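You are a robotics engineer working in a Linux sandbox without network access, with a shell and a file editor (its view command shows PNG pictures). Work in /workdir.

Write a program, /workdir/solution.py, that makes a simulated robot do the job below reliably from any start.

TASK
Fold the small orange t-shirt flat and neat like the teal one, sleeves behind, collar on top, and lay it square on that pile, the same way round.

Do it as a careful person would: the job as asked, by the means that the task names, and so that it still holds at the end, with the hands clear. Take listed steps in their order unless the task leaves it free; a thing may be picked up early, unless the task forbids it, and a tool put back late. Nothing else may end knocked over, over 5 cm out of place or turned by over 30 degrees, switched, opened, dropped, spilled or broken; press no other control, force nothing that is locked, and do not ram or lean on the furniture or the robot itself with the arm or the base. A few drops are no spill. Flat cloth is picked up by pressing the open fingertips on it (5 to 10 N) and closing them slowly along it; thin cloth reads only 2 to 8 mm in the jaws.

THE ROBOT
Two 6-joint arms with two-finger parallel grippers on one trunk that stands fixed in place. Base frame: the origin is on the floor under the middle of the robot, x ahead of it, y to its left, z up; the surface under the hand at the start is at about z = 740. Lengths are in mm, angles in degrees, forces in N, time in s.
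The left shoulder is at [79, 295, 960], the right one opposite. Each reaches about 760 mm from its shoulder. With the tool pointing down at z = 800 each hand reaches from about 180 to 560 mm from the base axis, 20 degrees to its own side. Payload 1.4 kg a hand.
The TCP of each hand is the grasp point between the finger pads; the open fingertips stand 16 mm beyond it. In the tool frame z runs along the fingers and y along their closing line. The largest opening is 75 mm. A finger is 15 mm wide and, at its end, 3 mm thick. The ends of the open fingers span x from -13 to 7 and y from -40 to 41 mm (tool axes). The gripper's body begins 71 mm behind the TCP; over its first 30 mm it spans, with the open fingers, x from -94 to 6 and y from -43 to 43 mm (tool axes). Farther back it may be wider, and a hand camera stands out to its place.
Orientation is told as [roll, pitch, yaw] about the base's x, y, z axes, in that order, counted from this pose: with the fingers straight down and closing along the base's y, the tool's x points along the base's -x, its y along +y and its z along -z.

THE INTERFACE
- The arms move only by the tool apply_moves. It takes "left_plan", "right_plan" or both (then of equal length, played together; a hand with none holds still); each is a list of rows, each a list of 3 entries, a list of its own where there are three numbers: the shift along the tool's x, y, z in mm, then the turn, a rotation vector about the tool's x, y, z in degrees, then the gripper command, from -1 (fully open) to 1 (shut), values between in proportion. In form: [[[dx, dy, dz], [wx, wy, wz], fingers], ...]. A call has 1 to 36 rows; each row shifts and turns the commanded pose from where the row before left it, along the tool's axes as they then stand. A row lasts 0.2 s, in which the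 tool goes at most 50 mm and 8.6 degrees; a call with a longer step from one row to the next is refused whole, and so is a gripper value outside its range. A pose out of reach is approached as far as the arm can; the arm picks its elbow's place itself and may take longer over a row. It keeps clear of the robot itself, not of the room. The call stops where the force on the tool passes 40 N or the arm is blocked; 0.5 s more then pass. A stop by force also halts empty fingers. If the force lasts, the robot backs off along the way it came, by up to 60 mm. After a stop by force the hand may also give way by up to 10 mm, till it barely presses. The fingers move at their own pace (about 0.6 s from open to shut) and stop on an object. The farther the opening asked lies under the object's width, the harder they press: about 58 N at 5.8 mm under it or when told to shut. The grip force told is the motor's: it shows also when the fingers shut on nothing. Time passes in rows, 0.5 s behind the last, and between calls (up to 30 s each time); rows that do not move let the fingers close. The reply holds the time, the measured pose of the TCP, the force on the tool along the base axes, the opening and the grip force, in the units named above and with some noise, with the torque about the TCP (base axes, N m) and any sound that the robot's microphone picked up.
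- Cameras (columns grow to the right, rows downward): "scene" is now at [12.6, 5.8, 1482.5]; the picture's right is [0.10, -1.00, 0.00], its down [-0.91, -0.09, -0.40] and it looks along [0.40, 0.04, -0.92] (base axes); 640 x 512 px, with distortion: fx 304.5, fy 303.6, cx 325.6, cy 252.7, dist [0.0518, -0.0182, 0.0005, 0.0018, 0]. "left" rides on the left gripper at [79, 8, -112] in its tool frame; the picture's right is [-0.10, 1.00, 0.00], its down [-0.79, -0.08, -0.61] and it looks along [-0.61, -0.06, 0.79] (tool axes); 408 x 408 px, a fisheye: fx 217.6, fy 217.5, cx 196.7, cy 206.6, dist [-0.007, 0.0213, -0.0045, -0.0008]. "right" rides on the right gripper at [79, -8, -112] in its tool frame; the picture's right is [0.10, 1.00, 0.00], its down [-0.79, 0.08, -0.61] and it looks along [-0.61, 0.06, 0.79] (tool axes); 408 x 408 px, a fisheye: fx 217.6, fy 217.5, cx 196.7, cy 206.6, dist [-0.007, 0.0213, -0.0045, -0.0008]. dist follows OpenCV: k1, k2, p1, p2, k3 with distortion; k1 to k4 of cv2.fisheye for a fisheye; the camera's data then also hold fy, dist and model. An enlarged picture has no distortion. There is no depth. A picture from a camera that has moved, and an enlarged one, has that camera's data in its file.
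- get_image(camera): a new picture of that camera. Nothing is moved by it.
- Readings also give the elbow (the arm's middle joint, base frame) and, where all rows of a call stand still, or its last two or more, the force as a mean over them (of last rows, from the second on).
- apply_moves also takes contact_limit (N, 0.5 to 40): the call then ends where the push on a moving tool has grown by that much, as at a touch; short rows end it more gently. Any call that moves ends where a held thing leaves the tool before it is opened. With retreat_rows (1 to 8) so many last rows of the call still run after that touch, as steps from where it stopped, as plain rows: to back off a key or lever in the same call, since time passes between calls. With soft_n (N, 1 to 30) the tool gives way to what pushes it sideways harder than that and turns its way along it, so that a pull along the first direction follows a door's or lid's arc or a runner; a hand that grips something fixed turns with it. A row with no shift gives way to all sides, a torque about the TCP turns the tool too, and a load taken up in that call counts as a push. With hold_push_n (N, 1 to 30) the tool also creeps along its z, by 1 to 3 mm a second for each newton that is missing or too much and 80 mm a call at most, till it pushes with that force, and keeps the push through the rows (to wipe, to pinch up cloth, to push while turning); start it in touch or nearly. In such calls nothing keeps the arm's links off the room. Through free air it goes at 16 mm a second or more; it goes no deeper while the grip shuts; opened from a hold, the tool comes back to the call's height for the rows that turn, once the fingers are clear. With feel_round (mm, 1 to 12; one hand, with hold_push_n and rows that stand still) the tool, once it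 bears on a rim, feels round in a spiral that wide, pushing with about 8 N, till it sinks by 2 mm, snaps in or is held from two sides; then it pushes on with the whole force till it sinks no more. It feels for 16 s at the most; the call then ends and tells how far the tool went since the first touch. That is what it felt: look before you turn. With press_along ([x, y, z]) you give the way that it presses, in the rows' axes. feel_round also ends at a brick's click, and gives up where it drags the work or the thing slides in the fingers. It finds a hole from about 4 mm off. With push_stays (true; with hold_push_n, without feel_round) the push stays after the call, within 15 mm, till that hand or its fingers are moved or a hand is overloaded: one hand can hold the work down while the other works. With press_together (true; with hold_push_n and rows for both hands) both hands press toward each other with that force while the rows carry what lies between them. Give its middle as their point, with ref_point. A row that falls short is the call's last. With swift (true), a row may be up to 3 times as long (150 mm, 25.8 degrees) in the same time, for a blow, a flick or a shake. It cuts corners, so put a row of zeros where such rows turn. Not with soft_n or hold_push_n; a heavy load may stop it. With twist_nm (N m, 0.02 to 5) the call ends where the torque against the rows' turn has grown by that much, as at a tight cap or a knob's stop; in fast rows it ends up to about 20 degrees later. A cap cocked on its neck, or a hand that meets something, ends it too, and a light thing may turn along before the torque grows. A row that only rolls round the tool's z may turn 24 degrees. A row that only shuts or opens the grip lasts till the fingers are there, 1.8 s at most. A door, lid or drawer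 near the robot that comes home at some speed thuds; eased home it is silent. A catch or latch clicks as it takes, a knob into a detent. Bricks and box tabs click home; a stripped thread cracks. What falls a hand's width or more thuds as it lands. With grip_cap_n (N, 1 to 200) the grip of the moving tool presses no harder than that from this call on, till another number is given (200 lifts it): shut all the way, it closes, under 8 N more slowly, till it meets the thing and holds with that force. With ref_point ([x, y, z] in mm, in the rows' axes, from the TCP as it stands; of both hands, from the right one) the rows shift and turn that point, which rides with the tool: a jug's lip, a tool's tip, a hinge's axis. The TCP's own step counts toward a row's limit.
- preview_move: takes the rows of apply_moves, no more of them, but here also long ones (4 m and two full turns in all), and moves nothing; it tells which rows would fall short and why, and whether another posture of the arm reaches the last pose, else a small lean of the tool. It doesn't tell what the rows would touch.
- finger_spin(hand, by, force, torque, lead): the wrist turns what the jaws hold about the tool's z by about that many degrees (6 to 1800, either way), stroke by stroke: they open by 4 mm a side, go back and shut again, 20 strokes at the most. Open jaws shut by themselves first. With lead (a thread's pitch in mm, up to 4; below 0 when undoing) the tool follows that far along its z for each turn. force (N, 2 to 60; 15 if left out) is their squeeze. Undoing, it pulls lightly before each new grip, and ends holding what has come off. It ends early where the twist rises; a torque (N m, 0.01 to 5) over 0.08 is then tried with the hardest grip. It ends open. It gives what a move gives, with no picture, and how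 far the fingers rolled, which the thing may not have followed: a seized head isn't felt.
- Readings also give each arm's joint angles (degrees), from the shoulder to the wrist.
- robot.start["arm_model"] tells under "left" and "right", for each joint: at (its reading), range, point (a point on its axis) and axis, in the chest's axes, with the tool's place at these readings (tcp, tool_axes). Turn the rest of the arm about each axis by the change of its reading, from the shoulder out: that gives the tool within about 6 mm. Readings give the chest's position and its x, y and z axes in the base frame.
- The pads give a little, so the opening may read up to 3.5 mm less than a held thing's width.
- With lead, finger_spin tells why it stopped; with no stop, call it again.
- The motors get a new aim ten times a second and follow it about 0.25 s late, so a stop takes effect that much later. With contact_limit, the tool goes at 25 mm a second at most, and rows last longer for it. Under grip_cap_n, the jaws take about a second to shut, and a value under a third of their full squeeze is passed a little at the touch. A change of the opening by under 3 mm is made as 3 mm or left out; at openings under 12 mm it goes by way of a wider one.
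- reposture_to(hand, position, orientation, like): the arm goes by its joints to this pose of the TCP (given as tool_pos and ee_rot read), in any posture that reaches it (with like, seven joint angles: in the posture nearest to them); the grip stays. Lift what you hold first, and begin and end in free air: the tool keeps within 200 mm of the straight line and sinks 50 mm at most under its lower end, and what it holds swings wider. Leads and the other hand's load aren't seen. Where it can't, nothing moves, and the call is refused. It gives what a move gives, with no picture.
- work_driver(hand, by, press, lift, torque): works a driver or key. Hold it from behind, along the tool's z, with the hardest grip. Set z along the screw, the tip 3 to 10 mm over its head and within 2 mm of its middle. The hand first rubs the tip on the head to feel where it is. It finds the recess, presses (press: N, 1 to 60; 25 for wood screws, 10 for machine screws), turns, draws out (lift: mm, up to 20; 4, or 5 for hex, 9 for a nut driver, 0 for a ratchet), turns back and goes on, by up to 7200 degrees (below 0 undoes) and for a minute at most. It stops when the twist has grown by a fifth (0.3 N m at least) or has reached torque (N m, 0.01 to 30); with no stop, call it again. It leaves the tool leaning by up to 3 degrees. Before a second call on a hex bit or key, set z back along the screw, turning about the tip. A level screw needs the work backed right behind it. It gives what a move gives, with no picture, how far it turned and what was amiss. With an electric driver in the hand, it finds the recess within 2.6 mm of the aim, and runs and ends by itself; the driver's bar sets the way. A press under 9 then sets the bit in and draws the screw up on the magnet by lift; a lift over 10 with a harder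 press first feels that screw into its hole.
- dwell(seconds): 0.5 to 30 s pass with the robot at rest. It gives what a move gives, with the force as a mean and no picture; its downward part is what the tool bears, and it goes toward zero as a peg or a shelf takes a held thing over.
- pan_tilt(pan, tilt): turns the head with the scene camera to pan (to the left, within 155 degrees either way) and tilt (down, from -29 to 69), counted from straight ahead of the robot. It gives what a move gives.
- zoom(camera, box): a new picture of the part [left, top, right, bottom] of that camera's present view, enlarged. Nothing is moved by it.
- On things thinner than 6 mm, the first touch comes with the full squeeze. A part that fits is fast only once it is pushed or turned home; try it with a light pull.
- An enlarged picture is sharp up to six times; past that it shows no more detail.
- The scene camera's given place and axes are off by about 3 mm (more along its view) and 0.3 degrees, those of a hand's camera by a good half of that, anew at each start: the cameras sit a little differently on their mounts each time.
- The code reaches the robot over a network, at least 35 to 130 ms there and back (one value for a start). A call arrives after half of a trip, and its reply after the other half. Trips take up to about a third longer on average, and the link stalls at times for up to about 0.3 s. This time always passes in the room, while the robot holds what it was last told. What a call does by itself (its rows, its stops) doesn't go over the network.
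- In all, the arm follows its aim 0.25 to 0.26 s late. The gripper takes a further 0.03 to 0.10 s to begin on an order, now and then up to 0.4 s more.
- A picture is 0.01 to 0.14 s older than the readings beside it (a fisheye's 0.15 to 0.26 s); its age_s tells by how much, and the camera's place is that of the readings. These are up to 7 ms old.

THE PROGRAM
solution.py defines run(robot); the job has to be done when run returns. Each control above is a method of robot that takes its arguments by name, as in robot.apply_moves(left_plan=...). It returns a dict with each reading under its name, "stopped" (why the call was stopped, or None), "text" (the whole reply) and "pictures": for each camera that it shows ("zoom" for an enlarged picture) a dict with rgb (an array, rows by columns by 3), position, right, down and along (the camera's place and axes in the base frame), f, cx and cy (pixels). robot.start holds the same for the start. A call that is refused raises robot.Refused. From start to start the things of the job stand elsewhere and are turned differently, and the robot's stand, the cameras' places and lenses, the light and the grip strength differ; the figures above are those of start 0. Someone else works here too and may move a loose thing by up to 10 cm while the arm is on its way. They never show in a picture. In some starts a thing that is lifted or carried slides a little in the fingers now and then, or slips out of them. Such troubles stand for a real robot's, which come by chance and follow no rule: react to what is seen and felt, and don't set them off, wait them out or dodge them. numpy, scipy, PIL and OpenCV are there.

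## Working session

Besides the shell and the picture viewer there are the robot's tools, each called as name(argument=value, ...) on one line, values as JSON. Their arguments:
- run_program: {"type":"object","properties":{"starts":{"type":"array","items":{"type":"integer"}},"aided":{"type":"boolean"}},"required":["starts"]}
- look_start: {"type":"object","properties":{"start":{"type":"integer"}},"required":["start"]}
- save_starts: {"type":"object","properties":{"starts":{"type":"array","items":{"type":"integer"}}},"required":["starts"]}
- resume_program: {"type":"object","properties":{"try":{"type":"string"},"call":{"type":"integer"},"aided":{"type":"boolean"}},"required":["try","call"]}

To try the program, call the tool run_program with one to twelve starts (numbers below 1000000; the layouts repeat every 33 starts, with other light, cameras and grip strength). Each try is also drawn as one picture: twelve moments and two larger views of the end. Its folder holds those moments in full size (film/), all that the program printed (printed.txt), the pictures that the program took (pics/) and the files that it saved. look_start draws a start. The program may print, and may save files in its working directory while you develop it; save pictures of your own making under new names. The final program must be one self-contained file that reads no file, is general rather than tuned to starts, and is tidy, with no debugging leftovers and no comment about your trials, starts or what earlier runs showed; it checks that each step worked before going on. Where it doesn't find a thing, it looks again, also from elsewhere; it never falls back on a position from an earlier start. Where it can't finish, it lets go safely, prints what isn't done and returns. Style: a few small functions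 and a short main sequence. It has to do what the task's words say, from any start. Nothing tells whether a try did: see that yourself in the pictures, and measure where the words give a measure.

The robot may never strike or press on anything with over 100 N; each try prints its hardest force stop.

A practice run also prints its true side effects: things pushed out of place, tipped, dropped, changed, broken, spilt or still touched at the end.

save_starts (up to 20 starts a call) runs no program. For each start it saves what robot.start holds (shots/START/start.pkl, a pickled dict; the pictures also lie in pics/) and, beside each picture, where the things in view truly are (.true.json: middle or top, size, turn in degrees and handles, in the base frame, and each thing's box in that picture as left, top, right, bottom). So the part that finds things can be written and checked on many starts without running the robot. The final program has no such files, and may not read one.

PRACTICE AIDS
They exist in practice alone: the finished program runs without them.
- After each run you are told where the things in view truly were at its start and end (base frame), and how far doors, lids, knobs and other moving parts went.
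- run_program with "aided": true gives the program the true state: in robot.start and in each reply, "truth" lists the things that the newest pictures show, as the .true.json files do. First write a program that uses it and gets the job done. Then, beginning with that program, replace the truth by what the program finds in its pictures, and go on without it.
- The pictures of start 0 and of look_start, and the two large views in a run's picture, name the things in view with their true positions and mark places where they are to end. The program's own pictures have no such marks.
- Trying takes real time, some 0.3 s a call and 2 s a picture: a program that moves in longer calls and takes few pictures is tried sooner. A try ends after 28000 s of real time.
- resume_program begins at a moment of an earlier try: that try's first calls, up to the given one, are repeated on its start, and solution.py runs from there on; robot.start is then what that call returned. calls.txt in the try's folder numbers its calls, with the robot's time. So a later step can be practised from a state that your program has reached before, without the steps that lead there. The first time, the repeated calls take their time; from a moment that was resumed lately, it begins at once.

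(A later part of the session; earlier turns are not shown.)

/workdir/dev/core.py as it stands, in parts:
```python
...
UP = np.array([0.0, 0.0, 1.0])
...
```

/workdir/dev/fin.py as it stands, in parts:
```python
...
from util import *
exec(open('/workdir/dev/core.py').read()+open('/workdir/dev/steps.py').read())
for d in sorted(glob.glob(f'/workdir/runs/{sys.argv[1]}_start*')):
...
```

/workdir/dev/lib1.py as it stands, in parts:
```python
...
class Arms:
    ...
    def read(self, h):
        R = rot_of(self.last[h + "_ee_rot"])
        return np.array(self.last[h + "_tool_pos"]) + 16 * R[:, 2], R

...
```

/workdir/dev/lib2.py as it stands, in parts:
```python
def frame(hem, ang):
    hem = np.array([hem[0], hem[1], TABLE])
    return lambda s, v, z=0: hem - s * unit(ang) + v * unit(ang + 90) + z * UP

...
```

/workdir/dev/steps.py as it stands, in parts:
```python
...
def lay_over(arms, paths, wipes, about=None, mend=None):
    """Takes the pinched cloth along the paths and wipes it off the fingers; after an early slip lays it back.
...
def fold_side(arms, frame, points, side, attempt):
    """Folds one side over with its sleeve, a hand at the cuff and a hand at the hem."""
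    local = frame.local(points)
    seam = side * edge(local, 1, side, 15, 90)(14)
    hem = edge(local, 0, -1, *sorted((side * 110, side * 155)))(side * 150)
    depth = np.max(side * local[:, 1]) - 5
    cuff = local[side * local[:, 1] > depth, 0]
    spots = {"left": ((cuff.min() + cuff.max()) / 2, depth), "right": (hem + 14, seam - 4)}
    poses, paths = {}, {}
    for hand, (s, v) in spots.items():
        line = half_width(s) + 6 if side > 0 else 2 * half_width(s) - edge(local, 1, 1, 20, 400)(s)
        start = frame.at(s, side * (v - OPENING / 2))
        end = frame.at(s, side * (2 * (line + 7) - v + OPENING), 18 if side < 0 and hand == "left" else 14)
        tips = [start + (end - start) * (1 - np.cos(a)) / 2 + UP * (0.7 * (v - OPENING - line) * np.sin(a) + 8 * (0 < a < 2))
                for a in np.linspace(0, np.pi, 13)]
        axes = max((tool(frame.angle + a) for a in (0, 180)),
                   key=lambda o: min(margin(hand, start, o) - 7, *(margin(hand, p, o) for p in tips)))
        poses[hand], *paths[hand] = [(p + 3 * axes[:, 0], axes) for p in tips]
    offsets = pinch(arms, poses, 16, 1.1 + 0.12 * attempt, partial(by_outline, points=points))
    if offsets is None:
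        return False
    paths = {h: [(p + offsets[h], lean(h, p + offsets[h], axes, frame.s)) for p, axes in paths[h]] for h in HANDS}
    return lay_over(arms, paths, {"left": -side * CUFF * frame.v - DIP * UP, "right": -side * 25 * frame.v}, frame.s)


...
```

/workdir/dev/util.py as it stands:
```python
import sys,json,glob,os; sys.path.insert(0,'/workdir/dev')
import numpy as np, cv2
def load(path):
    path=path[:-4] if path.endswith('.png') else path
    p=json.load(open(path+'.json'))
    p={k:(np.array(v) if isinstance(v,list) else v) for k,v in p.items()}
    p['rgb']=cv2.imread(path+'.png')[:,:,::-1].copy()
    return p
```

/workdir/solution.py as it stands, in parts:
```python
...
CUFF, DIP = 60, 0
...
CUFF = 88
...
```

View /workdir/dev/o1.png

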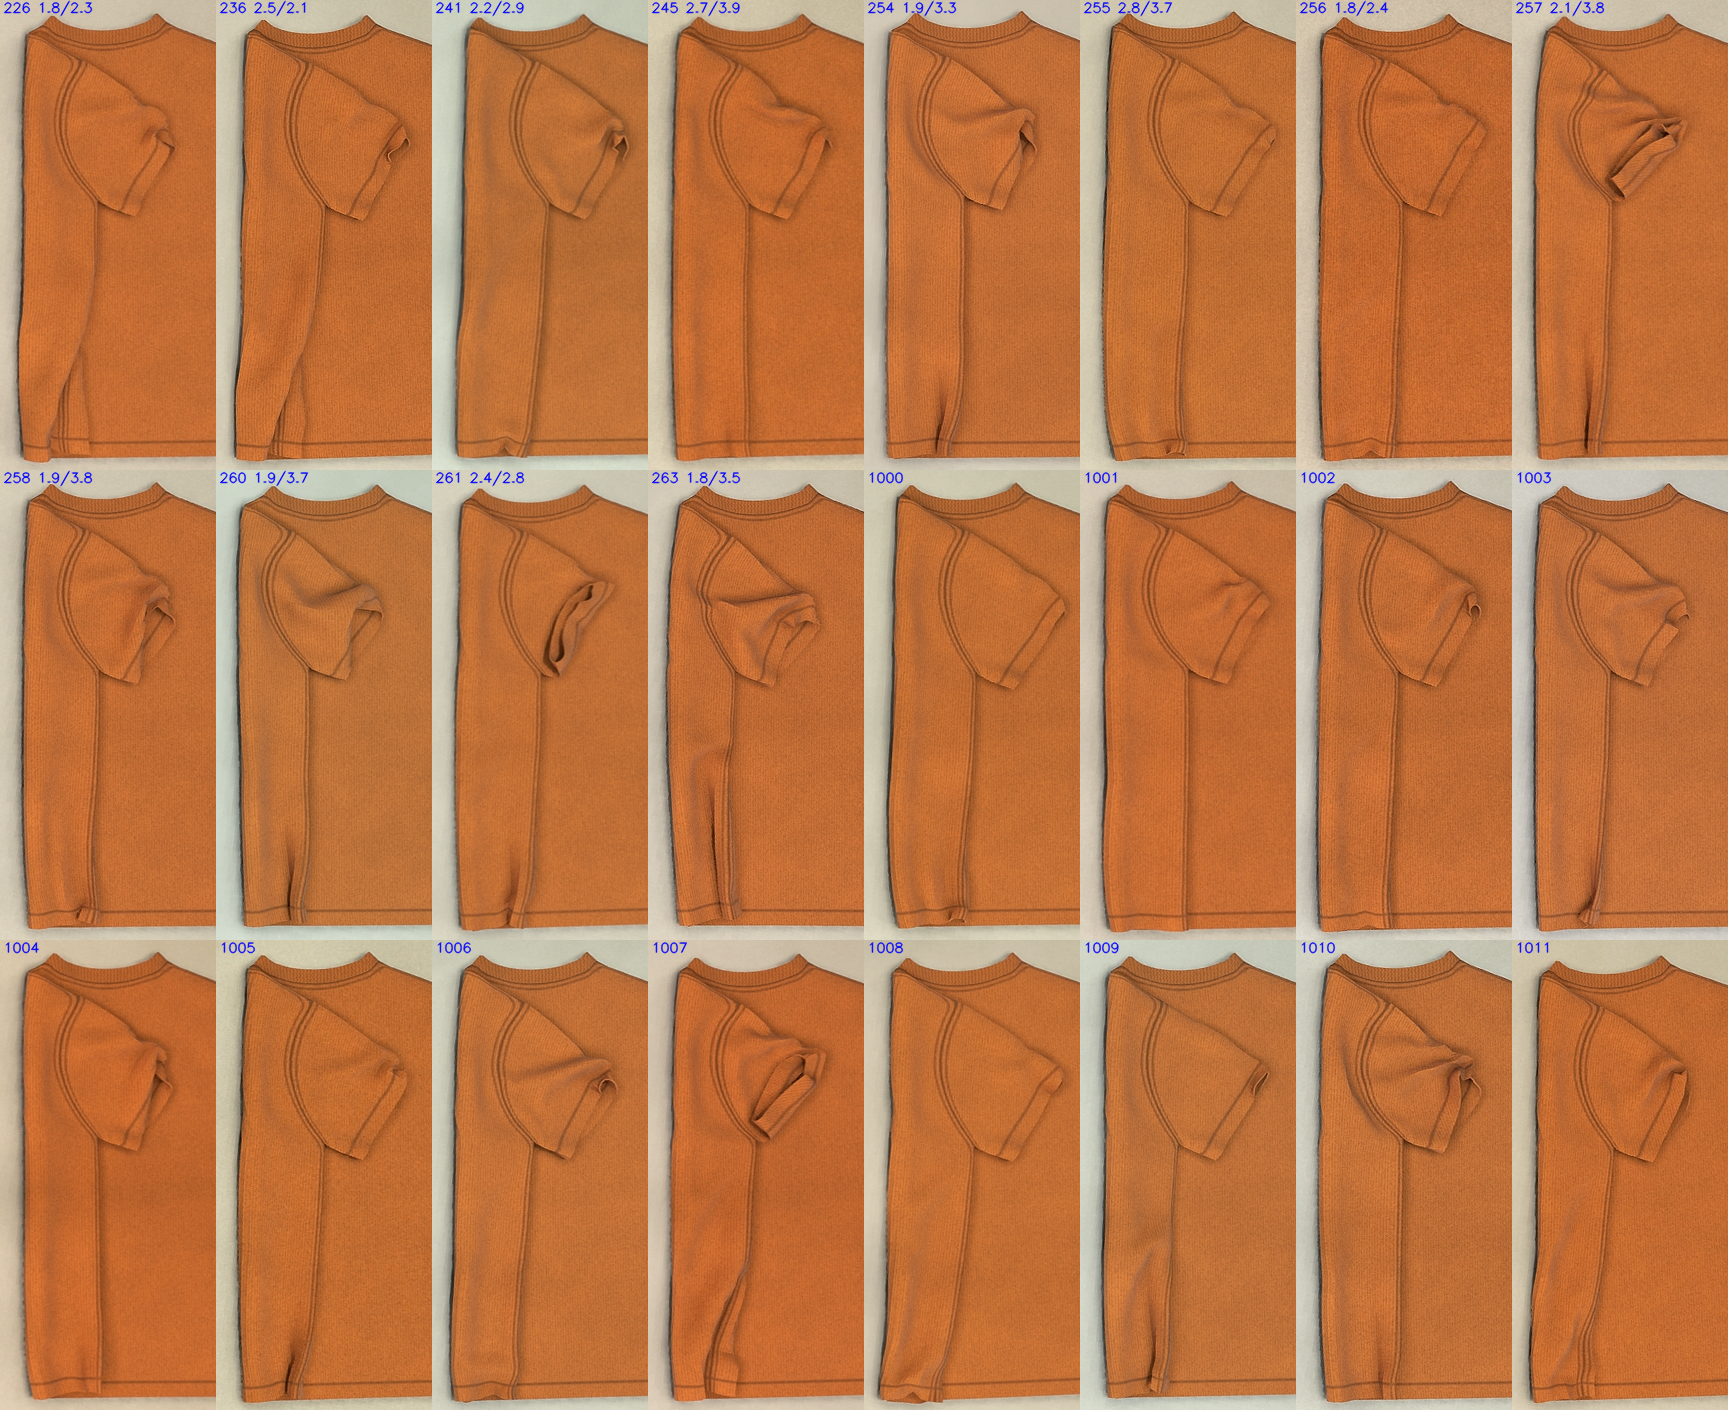

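View /workdir/dev/o2.png

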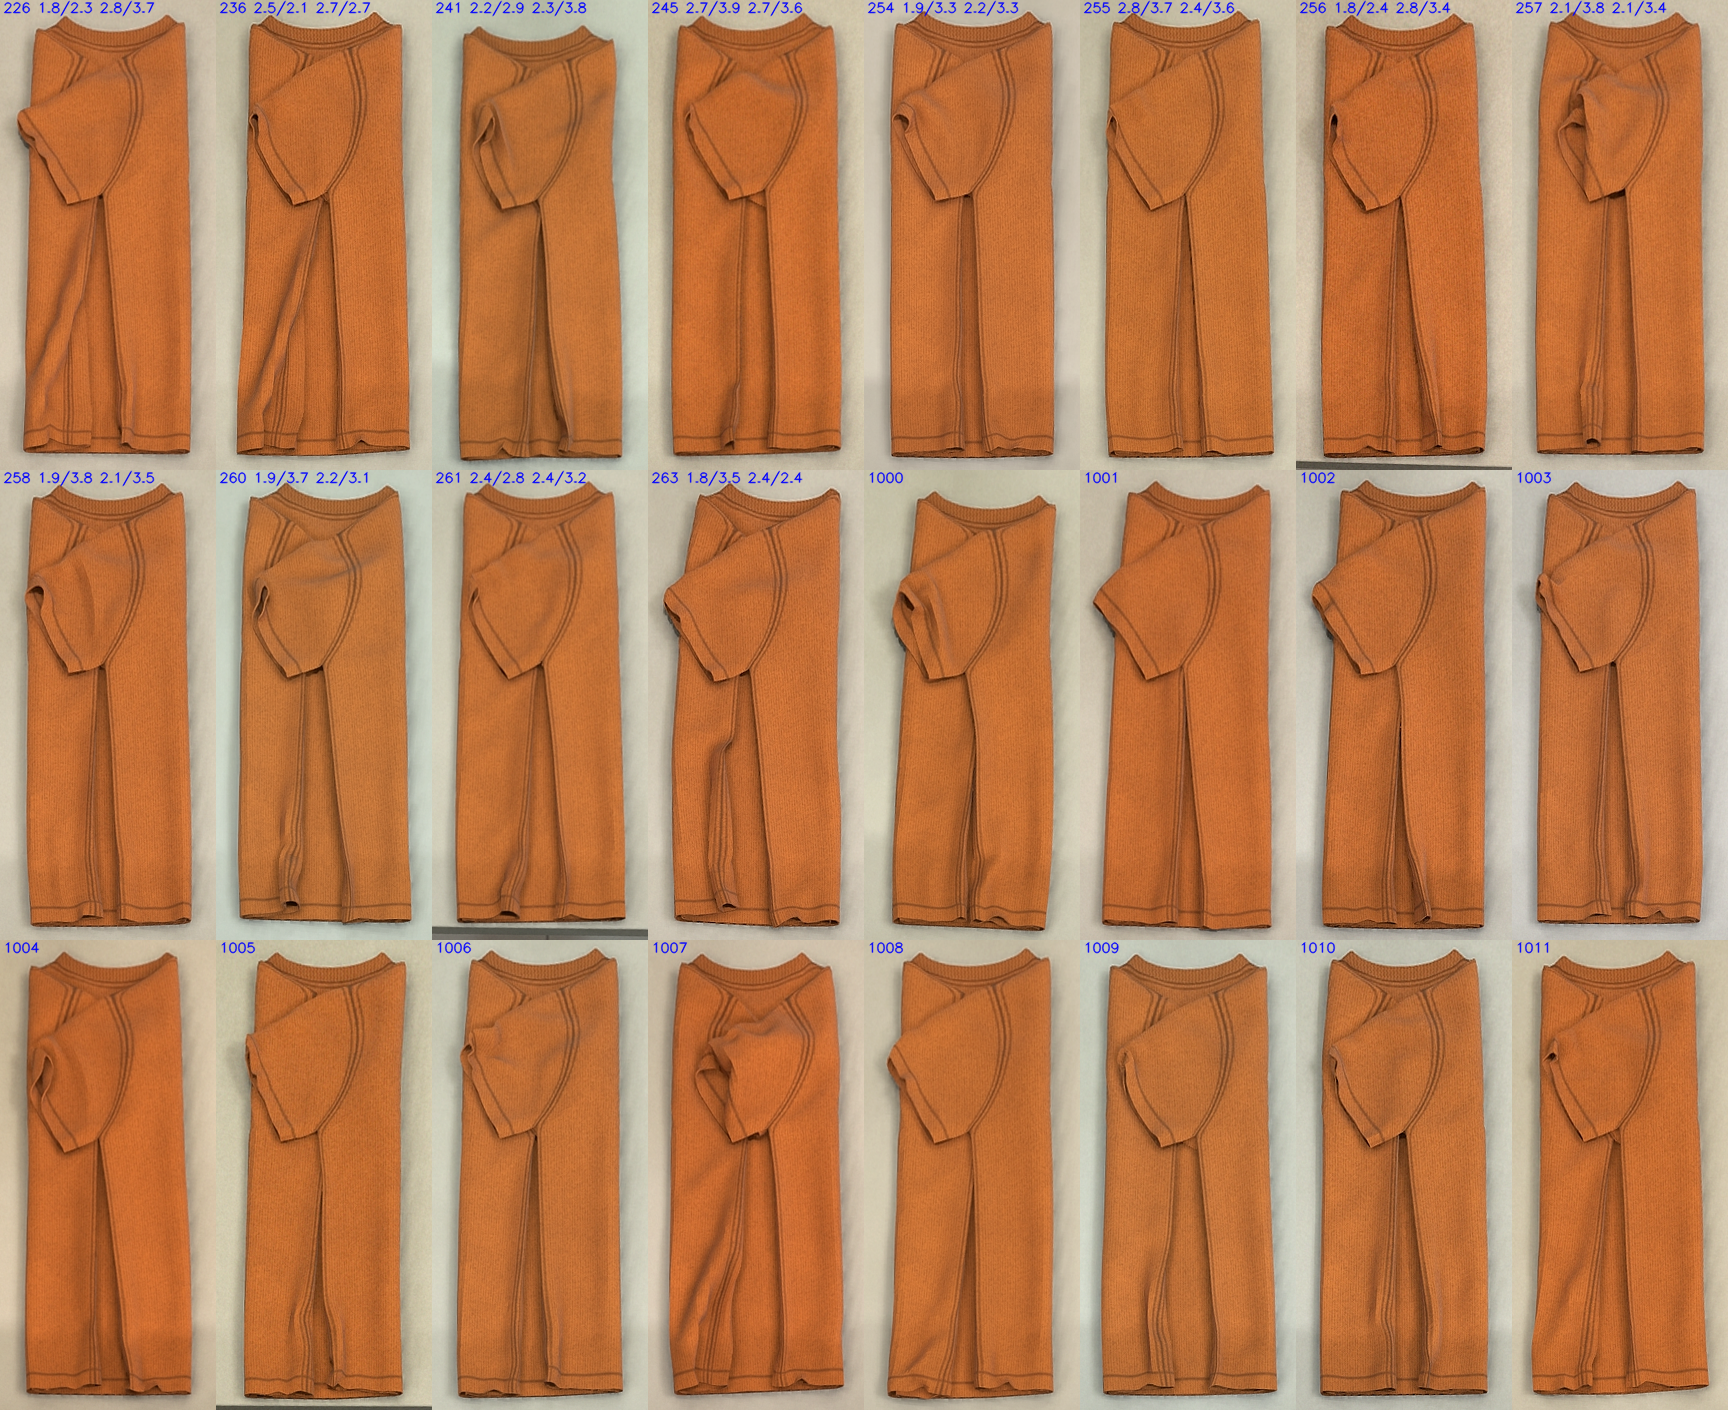

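```bash
cd /workdir/dev && python3 - <<'E'
s=open('steps.py').read()
a='''    return lay_over(arms, paths, {"left": -side * CUFF * frame.v - DIP * UP, "right": -side * 25 * frame.v}, frame.s)
'''
b='''    wipes = {"left": -side * (90 if side > 0 else 60) * frame.v, "right": -side * 25 * frame.v}
    return lay_over(arms, paths, wipes, frame.s)
'''
assert a in s
open('steps.py','w').write(s.replace(a,b))
E
cd /workdir && cat dev/core.py dev/steps.py > solution.py && cp solution.py dev/final_079.py && python3 dev/mock.py 2>&1 | tail -5; diff dev/final_077.py solution.py
```

```text
push [ 400. -300.] 8.0 goal [ 413. -403.] 10
beside t=0/0 | r [ 395 -209  748] e[0 0 0] F[0 0 0] w75.0
pushed t=0/0 | r [ 397 -313  748] e[0 0 0] F[0 0 0] w75.0
orange [ 412. -410.] 10.0 [222. 190.]

490c490
<         yaw = heading(tips[len(tips) // 2] - SHOULDER[hand]) - swing / 2
---
>         yaw = min(heading(tips[len(tips) // 2] - SHOULDER[hand]) + swing / 2, 0) - swing
567c567,568
<     return lay_over(arms, paths, {"left": -side * 60 * frame.v, "right": -side * 25 * frame.v}, frame.s)
---
>     wipes = {"left": -side * (90 if side > 0 else 60) * frame.v, "right": -side * 25 * frame.v}
>     return lay_over(arms, paths, wipes, frame.s)
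```

run_program(starts=[1012,1013,1014,1015,1016,1017,1018,1019,1020,1021,1022,1023])

```text
start 1012: the program ran to its end; ended at 253 s after 198 calls; force stops 0; side effects: none; picture: runs/079_start1012/film.png
truly, at the start (base frame, mm): small orange t-shirt middle [416.0, 75.0, 742.0], its own corners (two of the hem, then the upper outer ends) [[620.0, 274.0, 742.0], [670.0, -55.0, 742.0], [341.0, -192.0, 743.0], [264.0, 307.0, 743.0]], the middle of its top edge [216.0, 44.0, 742.0], 100% lying open; folded teal t-shirt middle [359.0, -361.0, 771.0], turned 72.0 degrees; folded yellow t-shirt middle [353.0, -352.0, 750.0], turned 70.0 degrees
truly, at the end (base frame, mm): small orange t-shirt middle [369.0, -363.0, 795.0], its own corners (two of the hem, then the upper outer ends) [[271.0, -348.0, 796.0], [277.0, -318.0, 795.0], [328.0, -413.0, 799.0], [386.0, -380.0, 798.0]], the middle of its top edge [266.0, -324.0, 794.0], 26% lying open; folded teal t-shirt middle [373.0, -365.0, 771.0], turned 76.0 degrees; folded yellow t-shirt middle [357.0, -356.0, 750.0], turned 75.0 degrees

start 1013: the program ran to its end; ended at 257 s after 193 calls; force stops 0; side effects: none; picture: runs/079_start1013/film.png
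truly, at the start (base frame, mm): small orange t-shirt middle [426.0, 54.0, 742.0], its own corners (two of the hem, then the upper outer ends) [[661.0, 215.0, 742.0], [653.0, -118.0, 742.0], [305.0, -195.0, 743.0], [317.0, 309.0, 743.0]], the middle of its top edge [223.0, 59.0, 742.0], 100% lying open; folded teal t-shirt middle [359.0, -329.0, 771.0], turned 92.0 degrees; folded yellow t-shirt middle [348.0, -322.0, 750.0], turned 89.0 degrees
truly, at the end (base frame, mm): small orange t-shirt middle [380.0, -330.0, 796.0], its own corners (two of the hem, then the upper outer ends) [[275.0, -356.0, 791.0], [273.0, -291.0, 797.0], [353.0, -385.0, 799.0], [396.0, -325.0, 786.0]], the middle of its top edge [275.0, -321.0, 795.0], 26% lying open; folded teal t-shirt middle [372.0, -330.0, 771.0], turned 89.0 degrees; folded yellow t-shirt middle [359.0, -325.0, 750.0], turned 87.0 degrees

start 1014: the program ran to its end; ended at 254 s after 196 calls; force stops 0; side effects: none; picture: runs/079_start1014/film.png
truly, at the start (base frame, mm): small orange t-shirt middle [487.0, -34.0, 742.0], its own corners (two of the hem, then the upper outer ends) [[698.0, 158.0, 742.0], [736.0, -173.0, 742.0], [401.0, -298.0, 743.0], [344.0, 204.0, 743.0]], the middle of its top edge [285.0, -57.0, 742.0], 100% lying open; folded teal t-shirt middle [428.0, -560.0, 771.0], turned 85.0 degrees; folded yellow t-shirt middle [418.0, -547.0, 750.0], turned 83.0 degrees
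truly, at the end (base frame, mm): small orange t-shirt middle [448.0, -554.0, 795.0], its own corners (two of the hem, then the upper outer ends) [[339.0, -592.0, 792.0], [345.0, -549.0, 798.0], [418.0, -608.0, 803.0], [503.0, -578.0, 796.0]], the middle of its top edge [342.0, -546.0, 803.0], 25% lying open; folded teal t-shirt middle [443.0, -553.0, 771.0], turned 91.0 degrees; folded yellow t-shirt middle [425.0, -553.0, 750.0], turned 90.0 degrees

start 1015: the program ran to its end; ended at 270 s after 198 calls; force stops 0; side effects: none; picture: runs/079_start1015/film.png
truly, at the start (base frame, mm): small orange t-shirt middle [511.0, -51.0, 742.0], its own corners (two of the hem, then the upper outer ends) [[764.0, 81.0, 742.0], [717.0, -249.0, 742.0], [362.0, -285.0, 743.0], [433.0, 215.0, 743.0]], the middle of its top edge [310.0, -23.0, 742.0], 100% lying open; folded teal t-shirt middle [558.0, -482.0, 771.0], turned 110.0 degrees; folded yellow t-shirt middle [545.0, -480.0, 750.0], turned 107.0 degrees
truly, at the end (base frame, mm): small orange t-shirt middle [551.0, -476.0, 795.0], its own corners (two of the hem, then the upper outer ends) [[471.0, -539.0, 800.0], [435.0, -480.0, 792.0], [551.0, -520.0, 795.0], [561.0, -462.0, 786.0]], the middle of its top edge [453.0, -515.0, 789.0], 26% lying open

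start 1016: the program ran to its end; ended at 266 s after 186 calls; force stops 0; side effects: none; picture: runs/079_start1016/film.png
truly, at the start (base frame, mm): small orange t-shirt middle [469.0, 27.0, 742.0], its own corners (two of the hem, then the upper outer ends) [[693.0, 203.0, 742.0], [708.0, -129.0, 742.0], [366.0, -231.0, 743.0], [343.0, 273.0, 743.0]], the middle of its top edge [266.0, 17.0, 742.0], 100% lying open; folded teal t-shirt middle [454.0, -433.0, 771.0], turned 92.0 degrees; folded yellow t-shirt middle [443.0, -426.0, 750.0], turned 89.0 degrees
truly, at the end (base frame, mm): small orange t-shirt middle [461.0, -426.0, 795.0], its own corners (two of the hem, then the upper outer ends) [[362.0, -469.0, 792.0], [365.0, -427.0, 797.0], [457.0, -446.0, 799.0], [489.0, -436.0, 789.0]], the middle of its top edge [355.0, -440.0, 791.0], 27% lying open; folded teal t-shirt middle [460.0, -429.0, 771.0], turned 98.0 degrees; folded yellow t-shirt middle [445.0, -433.0, 750.0], turned 97.0 degrees

start 1017: the program ran to its end; ended at 271 s after 199 calls; force stops 0; side effects: none; picture: runs/079_start1017/film.png
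truly, at the start (base frame, mm): small orange t-shirt middle [412.0, 9.0, 742.0], its own corners (two of the hem, then the upper outer ends) [[601.0, 223.0, 742.0], [674.0, -102.0, 742.0], [356.0, -262.0, 743.0], [245.0, 230.0, 743.0]], the middle of its top edge [214.0, -35.0, 742.0], 100% lying open; folded teal t-shirt middle [335.0, -469.0, 771.0], turned 112.0 degrees
truly, at the end (base frame, mm): small orange t-shirt middle [363.0, -456.0, 795.0], its own corners (two of the hem, then the upper outer ends) [[270.0, -507.0, 794.0], [262.0, -477.0, 799.0], [373.0, -484.0, 801.0], [415.0, -501.0, 791.0]], the middle of its top edge [258.0, -484.0, 799.0], 27% lying open; folded teal t-shirt middle [356.0, -461.0, 771.0], turned 106.0 degrees; folded yellow t-shirt middle [342.0, -467.0, 750.0], turned 103.0 degrees

start 1018: the program ran to its end; ended at 309 s after 235 calls; force stops 0; side effects: none; picture: runs/079_start1018/film.png
truly, at the start (base frame, mm): small orange t-shirt middle [407.0, 50.0, 742.0], its own corners (two of the hem, then the upper outer ends) [[602.0, 258.0, 742.0], [666.0, -69.0, 742.0], [343.0, -220.0, 743.0], [245.0, 275.0, 743.0]], the middle of its top edge [208.0, 10.0, 742.0], 100% lying open; folded teal t-shirt middle [328.0, -395.0, 771.0], turned 77.0 degrees; folded yellow t-shirt middle [320.0, -383.0, 750.0], turned 75.0 degrees
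truly, at the end (base frame, mm): small orange t-shirt middle [339.0, -402.0, 796.0], its own corners (two of the hem, then the upper outer ends) [[237.0, -391.0, 797.0], [250.0, -355.0, 795.0], [315.0, -426.0, 805.0], [369.0, -409.0, 795.0]], the middle of its top edge [239.0, -360.0, 791.0], 26% lying open; folded teal t-shirt middle [327.0, -394.0, 771.0], turned 74.0 degrees; folded yellow t-shirt middle [312.0, -388.0, 750.0], turned 74.0 degrees

start 1019: the program ran to its end; ended at 251 s after 200 calls; force stops 0; side effects: none; picture: runs/079_start1019/film.png
truly, at the start (base frame, mm): small orange t-shirt middle [439.0, 145.0, 742.0], its own corners (two of the hem, then the upper outer ends) [[669.0, 313.0, 742.0], [672.0, -20.0, 742.0], [326.0, -108.0, 743.0], [322.0, 396.0, 743.0]], the middle of its top edge [236.0, 143.0, 742.0], 100% lying open; folded teal t-shirt middle [431.0, -340.0, 771.0], turned 99.0 degrees; folded yellow t-shirt middle [417.0, -340.0, 750.0], turned 97.0 degrees
truly, at the end (base frame, mm): small orange t-shirt middle [437.0, -345.0, 795.0], its own corners (two of the hem, then the upper outer ends) [[348.0, -373.0, 797.0], [349.0, -336.0, 797.0], [424.0, -412.0, 801.0], [426.0, -339.0, 797.0]], the middle of its top edge [330.0, -360.0, 783.0], 25% lying open

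start 1020: the program ran to its end; ended at 256 s after 196 calls; force stops 0; side effects: none; picture: runs/079_start1020/film.png
truly, at the start (base frame, mm): small orange t-shirt middle [492.0, 73.0, 742.0], its own corners (two of the hem, then the upper outer ends) [[723.0, 240.0, 742.0], [724.0, -93.0, 742.0], [378.0, -180.0, 743.0], [376.0, 325.0, 743.0]], the middle of its top edge [289.0, 72.0, 742.0], 100% lying open; folded teal t-shirt middle [436.0, -395.0, 771.0], turned 121.0 degrees; folded yellow t-shirt middle [424.0, -391.0, 750.0], turned 118.0 degrees
truly, at the end (base frame, mm): small orange t-shirt middle [425.0, -388.0, 795.0], its own corners (two of the hem, then the upper outer ends) [[344.0, -456.0, 799.0], [326.0, -405.0, 791.0], [438.0, -376.0, 797.0], [384.0, -367.0, 790.0]], the middle of its top edge [329.0, -440.0, 792.0], 27% lying open; folded teal t-shirt middle [424.0, -402.0, 771.0], turned 113.0 degrees; folded yellow t-shirt middle [411.0, -405.0, 750.0], turned 112.0 degrees

start 1021: the program ran to its end; ended at 280 s after 214 calls; force stops 0; side effects: none; picture: runs/079_start1021/film.png
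truly, at the start (base frame, mm): small orange t-shirt middle [421.0, 107.0, 742.0], its own corners (two of the hem, then the upper outer ends) [[684.0, 217.0, 742.0], [609.0, -107.0, 742.0], [252.0, -112.0, 743.0], [366.0, 379.0, 743.0]], the middle of its top edge [224.0, 153.0, 742.0], 100% lying open; folded teal t-shirt middle [410.0, -361.0, 771.0], turned 70.0 degrees; folded yellow t-shirt middle [404.0, -352.0, 750.0], turned 68.0 degrees
truly, at the end (base frame, mm): small orange t-shirt middle [420.0, -359.0, 796.0], its own corners (two of the hem, then the upper outer ends) [[320.0, -344.0, 798.0], [330.0, -295.0, 793.0], [396.0, -369.0, 810.0], [435.0, -355.0, 790.0]], the middle of its top edge [320.0, -333.0, 800.0], 26% lying open; folded teal t-shirt middle [429.0, -361.0, 771.0], turned 82.0 degrees; folded yellow t-shirt middle [412.0, -347.0, 750.0], turned 80.0 degrees

start 1022: the program ran to its end; ended at 268 s after 206 calls; force stops 0; side effects: none; picture: runs/079_start1022/film.png
truly, at the start (base frame, mm): small orange t-shirt middle [429.0, -59.0, 742.0], its own corners (two of the hem, then the upper outer ends) [[671.0, 92.0, 742.0], [649.0, -240.0, 742.0], [297.0, -303.0, 743.0], [331.0, 201.0, 743.0]], the middle of its top edge [227.0, -45.0, 742.0], 100% lying open; folded teal t-shirt middle [307.0, -510.0, 771.0], turned 87.0 degrees; folded yellow t-shirt middle [297.0, -498.0, 750.0], turned 84.0 degrees
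truly, at the end (base frame, mm): small orange t-shirt middle [320.0, -516.0, 795.0], its own corners (two of the hem, then the upper outer ends) [[223.0, -511.0, 794.0], [223.0, -496.0, 793.0], [287.0, -560.0, 803.0], [348.0, -505.0, 786.0]], the middle of its top edge [211.0, -491.0, 792.0], 26% lying open; folded teal t-shirt middle [316.0, -515.0, 771.0], turned 85.0 degrees; folded yellow t-shirt middle [304.0, -507.0, 750.0], turned 84.0 degrees

start 1023: the program ran to its end; ended at 260 s after 191 calls; force stops 0; side effects: none; picture: runs/079_start1023/film.png
truly, at the start (base frame, mm): small orange t-shirt middle [445.0, 68.0, 742.0], its own corners (two of the hem, then the upper outer ends) [[697.0, 201.0, 742.0], [652.0, -129.0, 742.0], [297.0, -167.0, 743.0], [366.0, 333.0, 743.0]], the middle of its top edge [244.0, 95.0, 742.0], 100% lying open; folded teal t-shirt middle [449.0, -390.0, 771.0], turned 114.0 degrees; folded yellow t-shirt middle [436.0, -386.0, 750.0], turned 112.0 degrees
truly, at the end (base frame, mm): small orange t-shirt middle [449.0, -379.0, 796.0], its own corners (two of the hem, then the upper outer ends) [[373.0, -427.0, 792.0], [337.0, -392.0, 792.0], [442.0, -354.0, 798.0], [473.0, -385.0, 798.0]], the middle of its top edge [347.0, -421.0, 788.0], 27% lying open; folded teal t-shirt middle [443.0, -380.0, 771.0], turned 112.0 degrees; folded yellow t-shirt middle [429.0, -385.0, 750.0], turned 111.0 degrees
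```

```bash
cd /workdir/dev && python3 fin.py 079; python3 end.py o1 079 1012,1013,1014,1015,1016,1017,1018,1019,1020,1021,1022,1023 400; cat end.py | head -30; cat fin.py
```

```text
1012 teal [219. 182.] own [231. 188.] mid [-1.  2.] ang 0.4 edges [-7. -0.] [5. 5.] pushes home 1 ''
1013 teal [218. 181.] own [220. 189.] mid [4. 1.] ang 1.3 edges [ 3. -1.] [7. 6.] pushes home 1 ''
1014 teal [217. 184.] own [223. 184.] mid [ 6. -0.] ang -0.8 edges [ 3. -1.] [10. -3.] pushes home 1 ''
1015 teal [219. 186.] own [219. 193.] mid [4. 0.] ang 1.5 edges [ 2. -2.] [6. 4.] pushes home 1 ''
1016 teal [218. 185.] own [219. 202.] mid [-3.  4.] ang 2.2 edges [-4. -6.] [ 0. 11.] pushes home 1 ''
1017 teal [220. 182.] own [220. 197.] mid [6. 3.] ang 0.3 edges [ 5. -5.] [ 6. 10.] pushes home 1 ''
1018 teal [220. 183.] own [225. 191.] mid [9. 4.] ang -6.3 edges [2. 1.] [10. 11.] pushes home 1 ''
1019 teal [221. 187.] own [235. 190.] mid [ 1. -1.] ang 2.6 edges [-5. -5.] [ 6. -1.] pushes home 1 ''
1020 teal [220. 185.] own [227. 199.] mid [3. 6.] ang -0.6 edges [-1.  0.] [ 7. 13.] pushes home 1 ''
1021 teal [219. 184.] own [225. 204.] mid [0. 2.] ang 2.7 edges [-5. -7.] [ 1. 11.] pushes home 1 ''
1022 teal [220. 182.] own [229. 191.] mid [-0.  6.] ang -2.6 edges [-6.  3.] [ 6. 15.] pushes home 1 ''
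1023 teal [217. 184.] own [224. 197.] mid [-3. -1.] ang 4.1 edges [ -4. -10.] [5. 6.] pushes home 1 ''
# usage: laid.py out run starts : packet before the carry, during the crossing, and as laid
from util import *
from core import *
import re
out,run=sys.argv[1],sys.argv[2]
size=int(sys.argv[4]) if len(sys.argv)>4 else 310
def view(f,h,tag):
    p=load(f)
    d=p['along']; d=d+p['right']*(p['rgb'].shape[1]/2-p['cx'])/p['f']+p['down']*(p['rgb'].shape[0]/2-p['cy'])/p['f']; c=p['position']+d*(740+h-p['position'][2])/d[2]
    o=outline(p,'orange',c,330,h,2.0)
    if o is None: return np.zeros((size,size,3),np.uint8)
    (cx,cy),_,a=cv2.minAreaRect(o.astype(np.float32)); a=(a+45)%90-45
    F=Frame((cx,cy),a); half=155
    g=np.linspace(half,-half,size); s,v=np.meshgrid(g,g,indexing='ij')
    P=F.origin+s[...,None]*F.s+v[...,None]*F.v+h*UP
    uv=project(p,P).astype(np.float32)
    im=cv2.remap(p['rgb'],uv[...,0],uv[...,1],cv2.INTER_LINEAR)[...,::-1].copy()
    k=size/2/half
    cv2.rectangle(im,(int(size/2-94.5*k),int(size/2-114.5*k)),(int(size/2+94.5*k),int(size/2+114.5*k)),(255,0,0),1)
    cv2.putText(im,tag,(3,14),0,0.45,(0,0,0),1,cv2.LINE_AA)
    return im
tiles=[]
for s in sys.argv[3].split(','):
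    fs=sorted(glob.glob(f'/workdir/runs/{run}_start{s}/pics/*_zoom.png'))
    info=[]
    for f in fs[:0]:
        p=load(f)
        o=outline(p,'orange',(430,-200),520,14,4.0)
        info.append(None if o is None else (o.mean(0),np.ptp(o,axis=0),cv2.contourArea(o.astype(np.float32))))
    pk=[i for i,x in enumerate(info) if x and x[1].max()<290 and abs(x[0][1])<70 and x[2]>30000]
# usage: fin.py run : laid shirt against the teal one, from the pictures alone
from util import *
exec(open('/workdir/dev/core.py').read()+open('/workdir/dev/steps.py').read())
for d in sorted(glob.glob(f'/workdir/runs/{sys.argv[1]}_start*')):
    fs=sorted(glob.glob(d+'/pics/*_zoom.png')); kinds=[]
    for f in fs:
        p=load(f); b=balanced(p); h,w=b.shape[:2]; c=b[h//3:2*h//3,w//3:2*w//3]
        kinds.append(colour_mask(c,'teal').mean()>0.6)
    i=max(k for k,t in enumerate(kinds) if t)
    def rect(f,col,h,near=0):
        p=load(f); r=outline(p,col,(450,-300),500,h,4.0); c=(r.max(0)+r.min(0))/2; o=outline(p,col,c,200,h); return o,rectangle(o,near)
    try:
        _,(pile,size)=rect(fs[i],'teal',36); o,(box,own)=rect(fs[i+3],'orange',54,pile.angle); l=pile.local(o)
        print(d.split('start')[-1],'teal',size.round(),'own',own.round(),'mid',pile.local(box.origin).round(),'ang %.1f'%(box.angle-pile.angle),'edges',(l.min(0)+size/2).round(),(l.max(0)-size/2).round(),'pushes home',len(fs)-i-5,repr(open(d+'/printed.txt').read()[:100]))
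    except Exception as e: print(d,'??',e,repr(open(d+'/printed.txt').read()[:100]))
```

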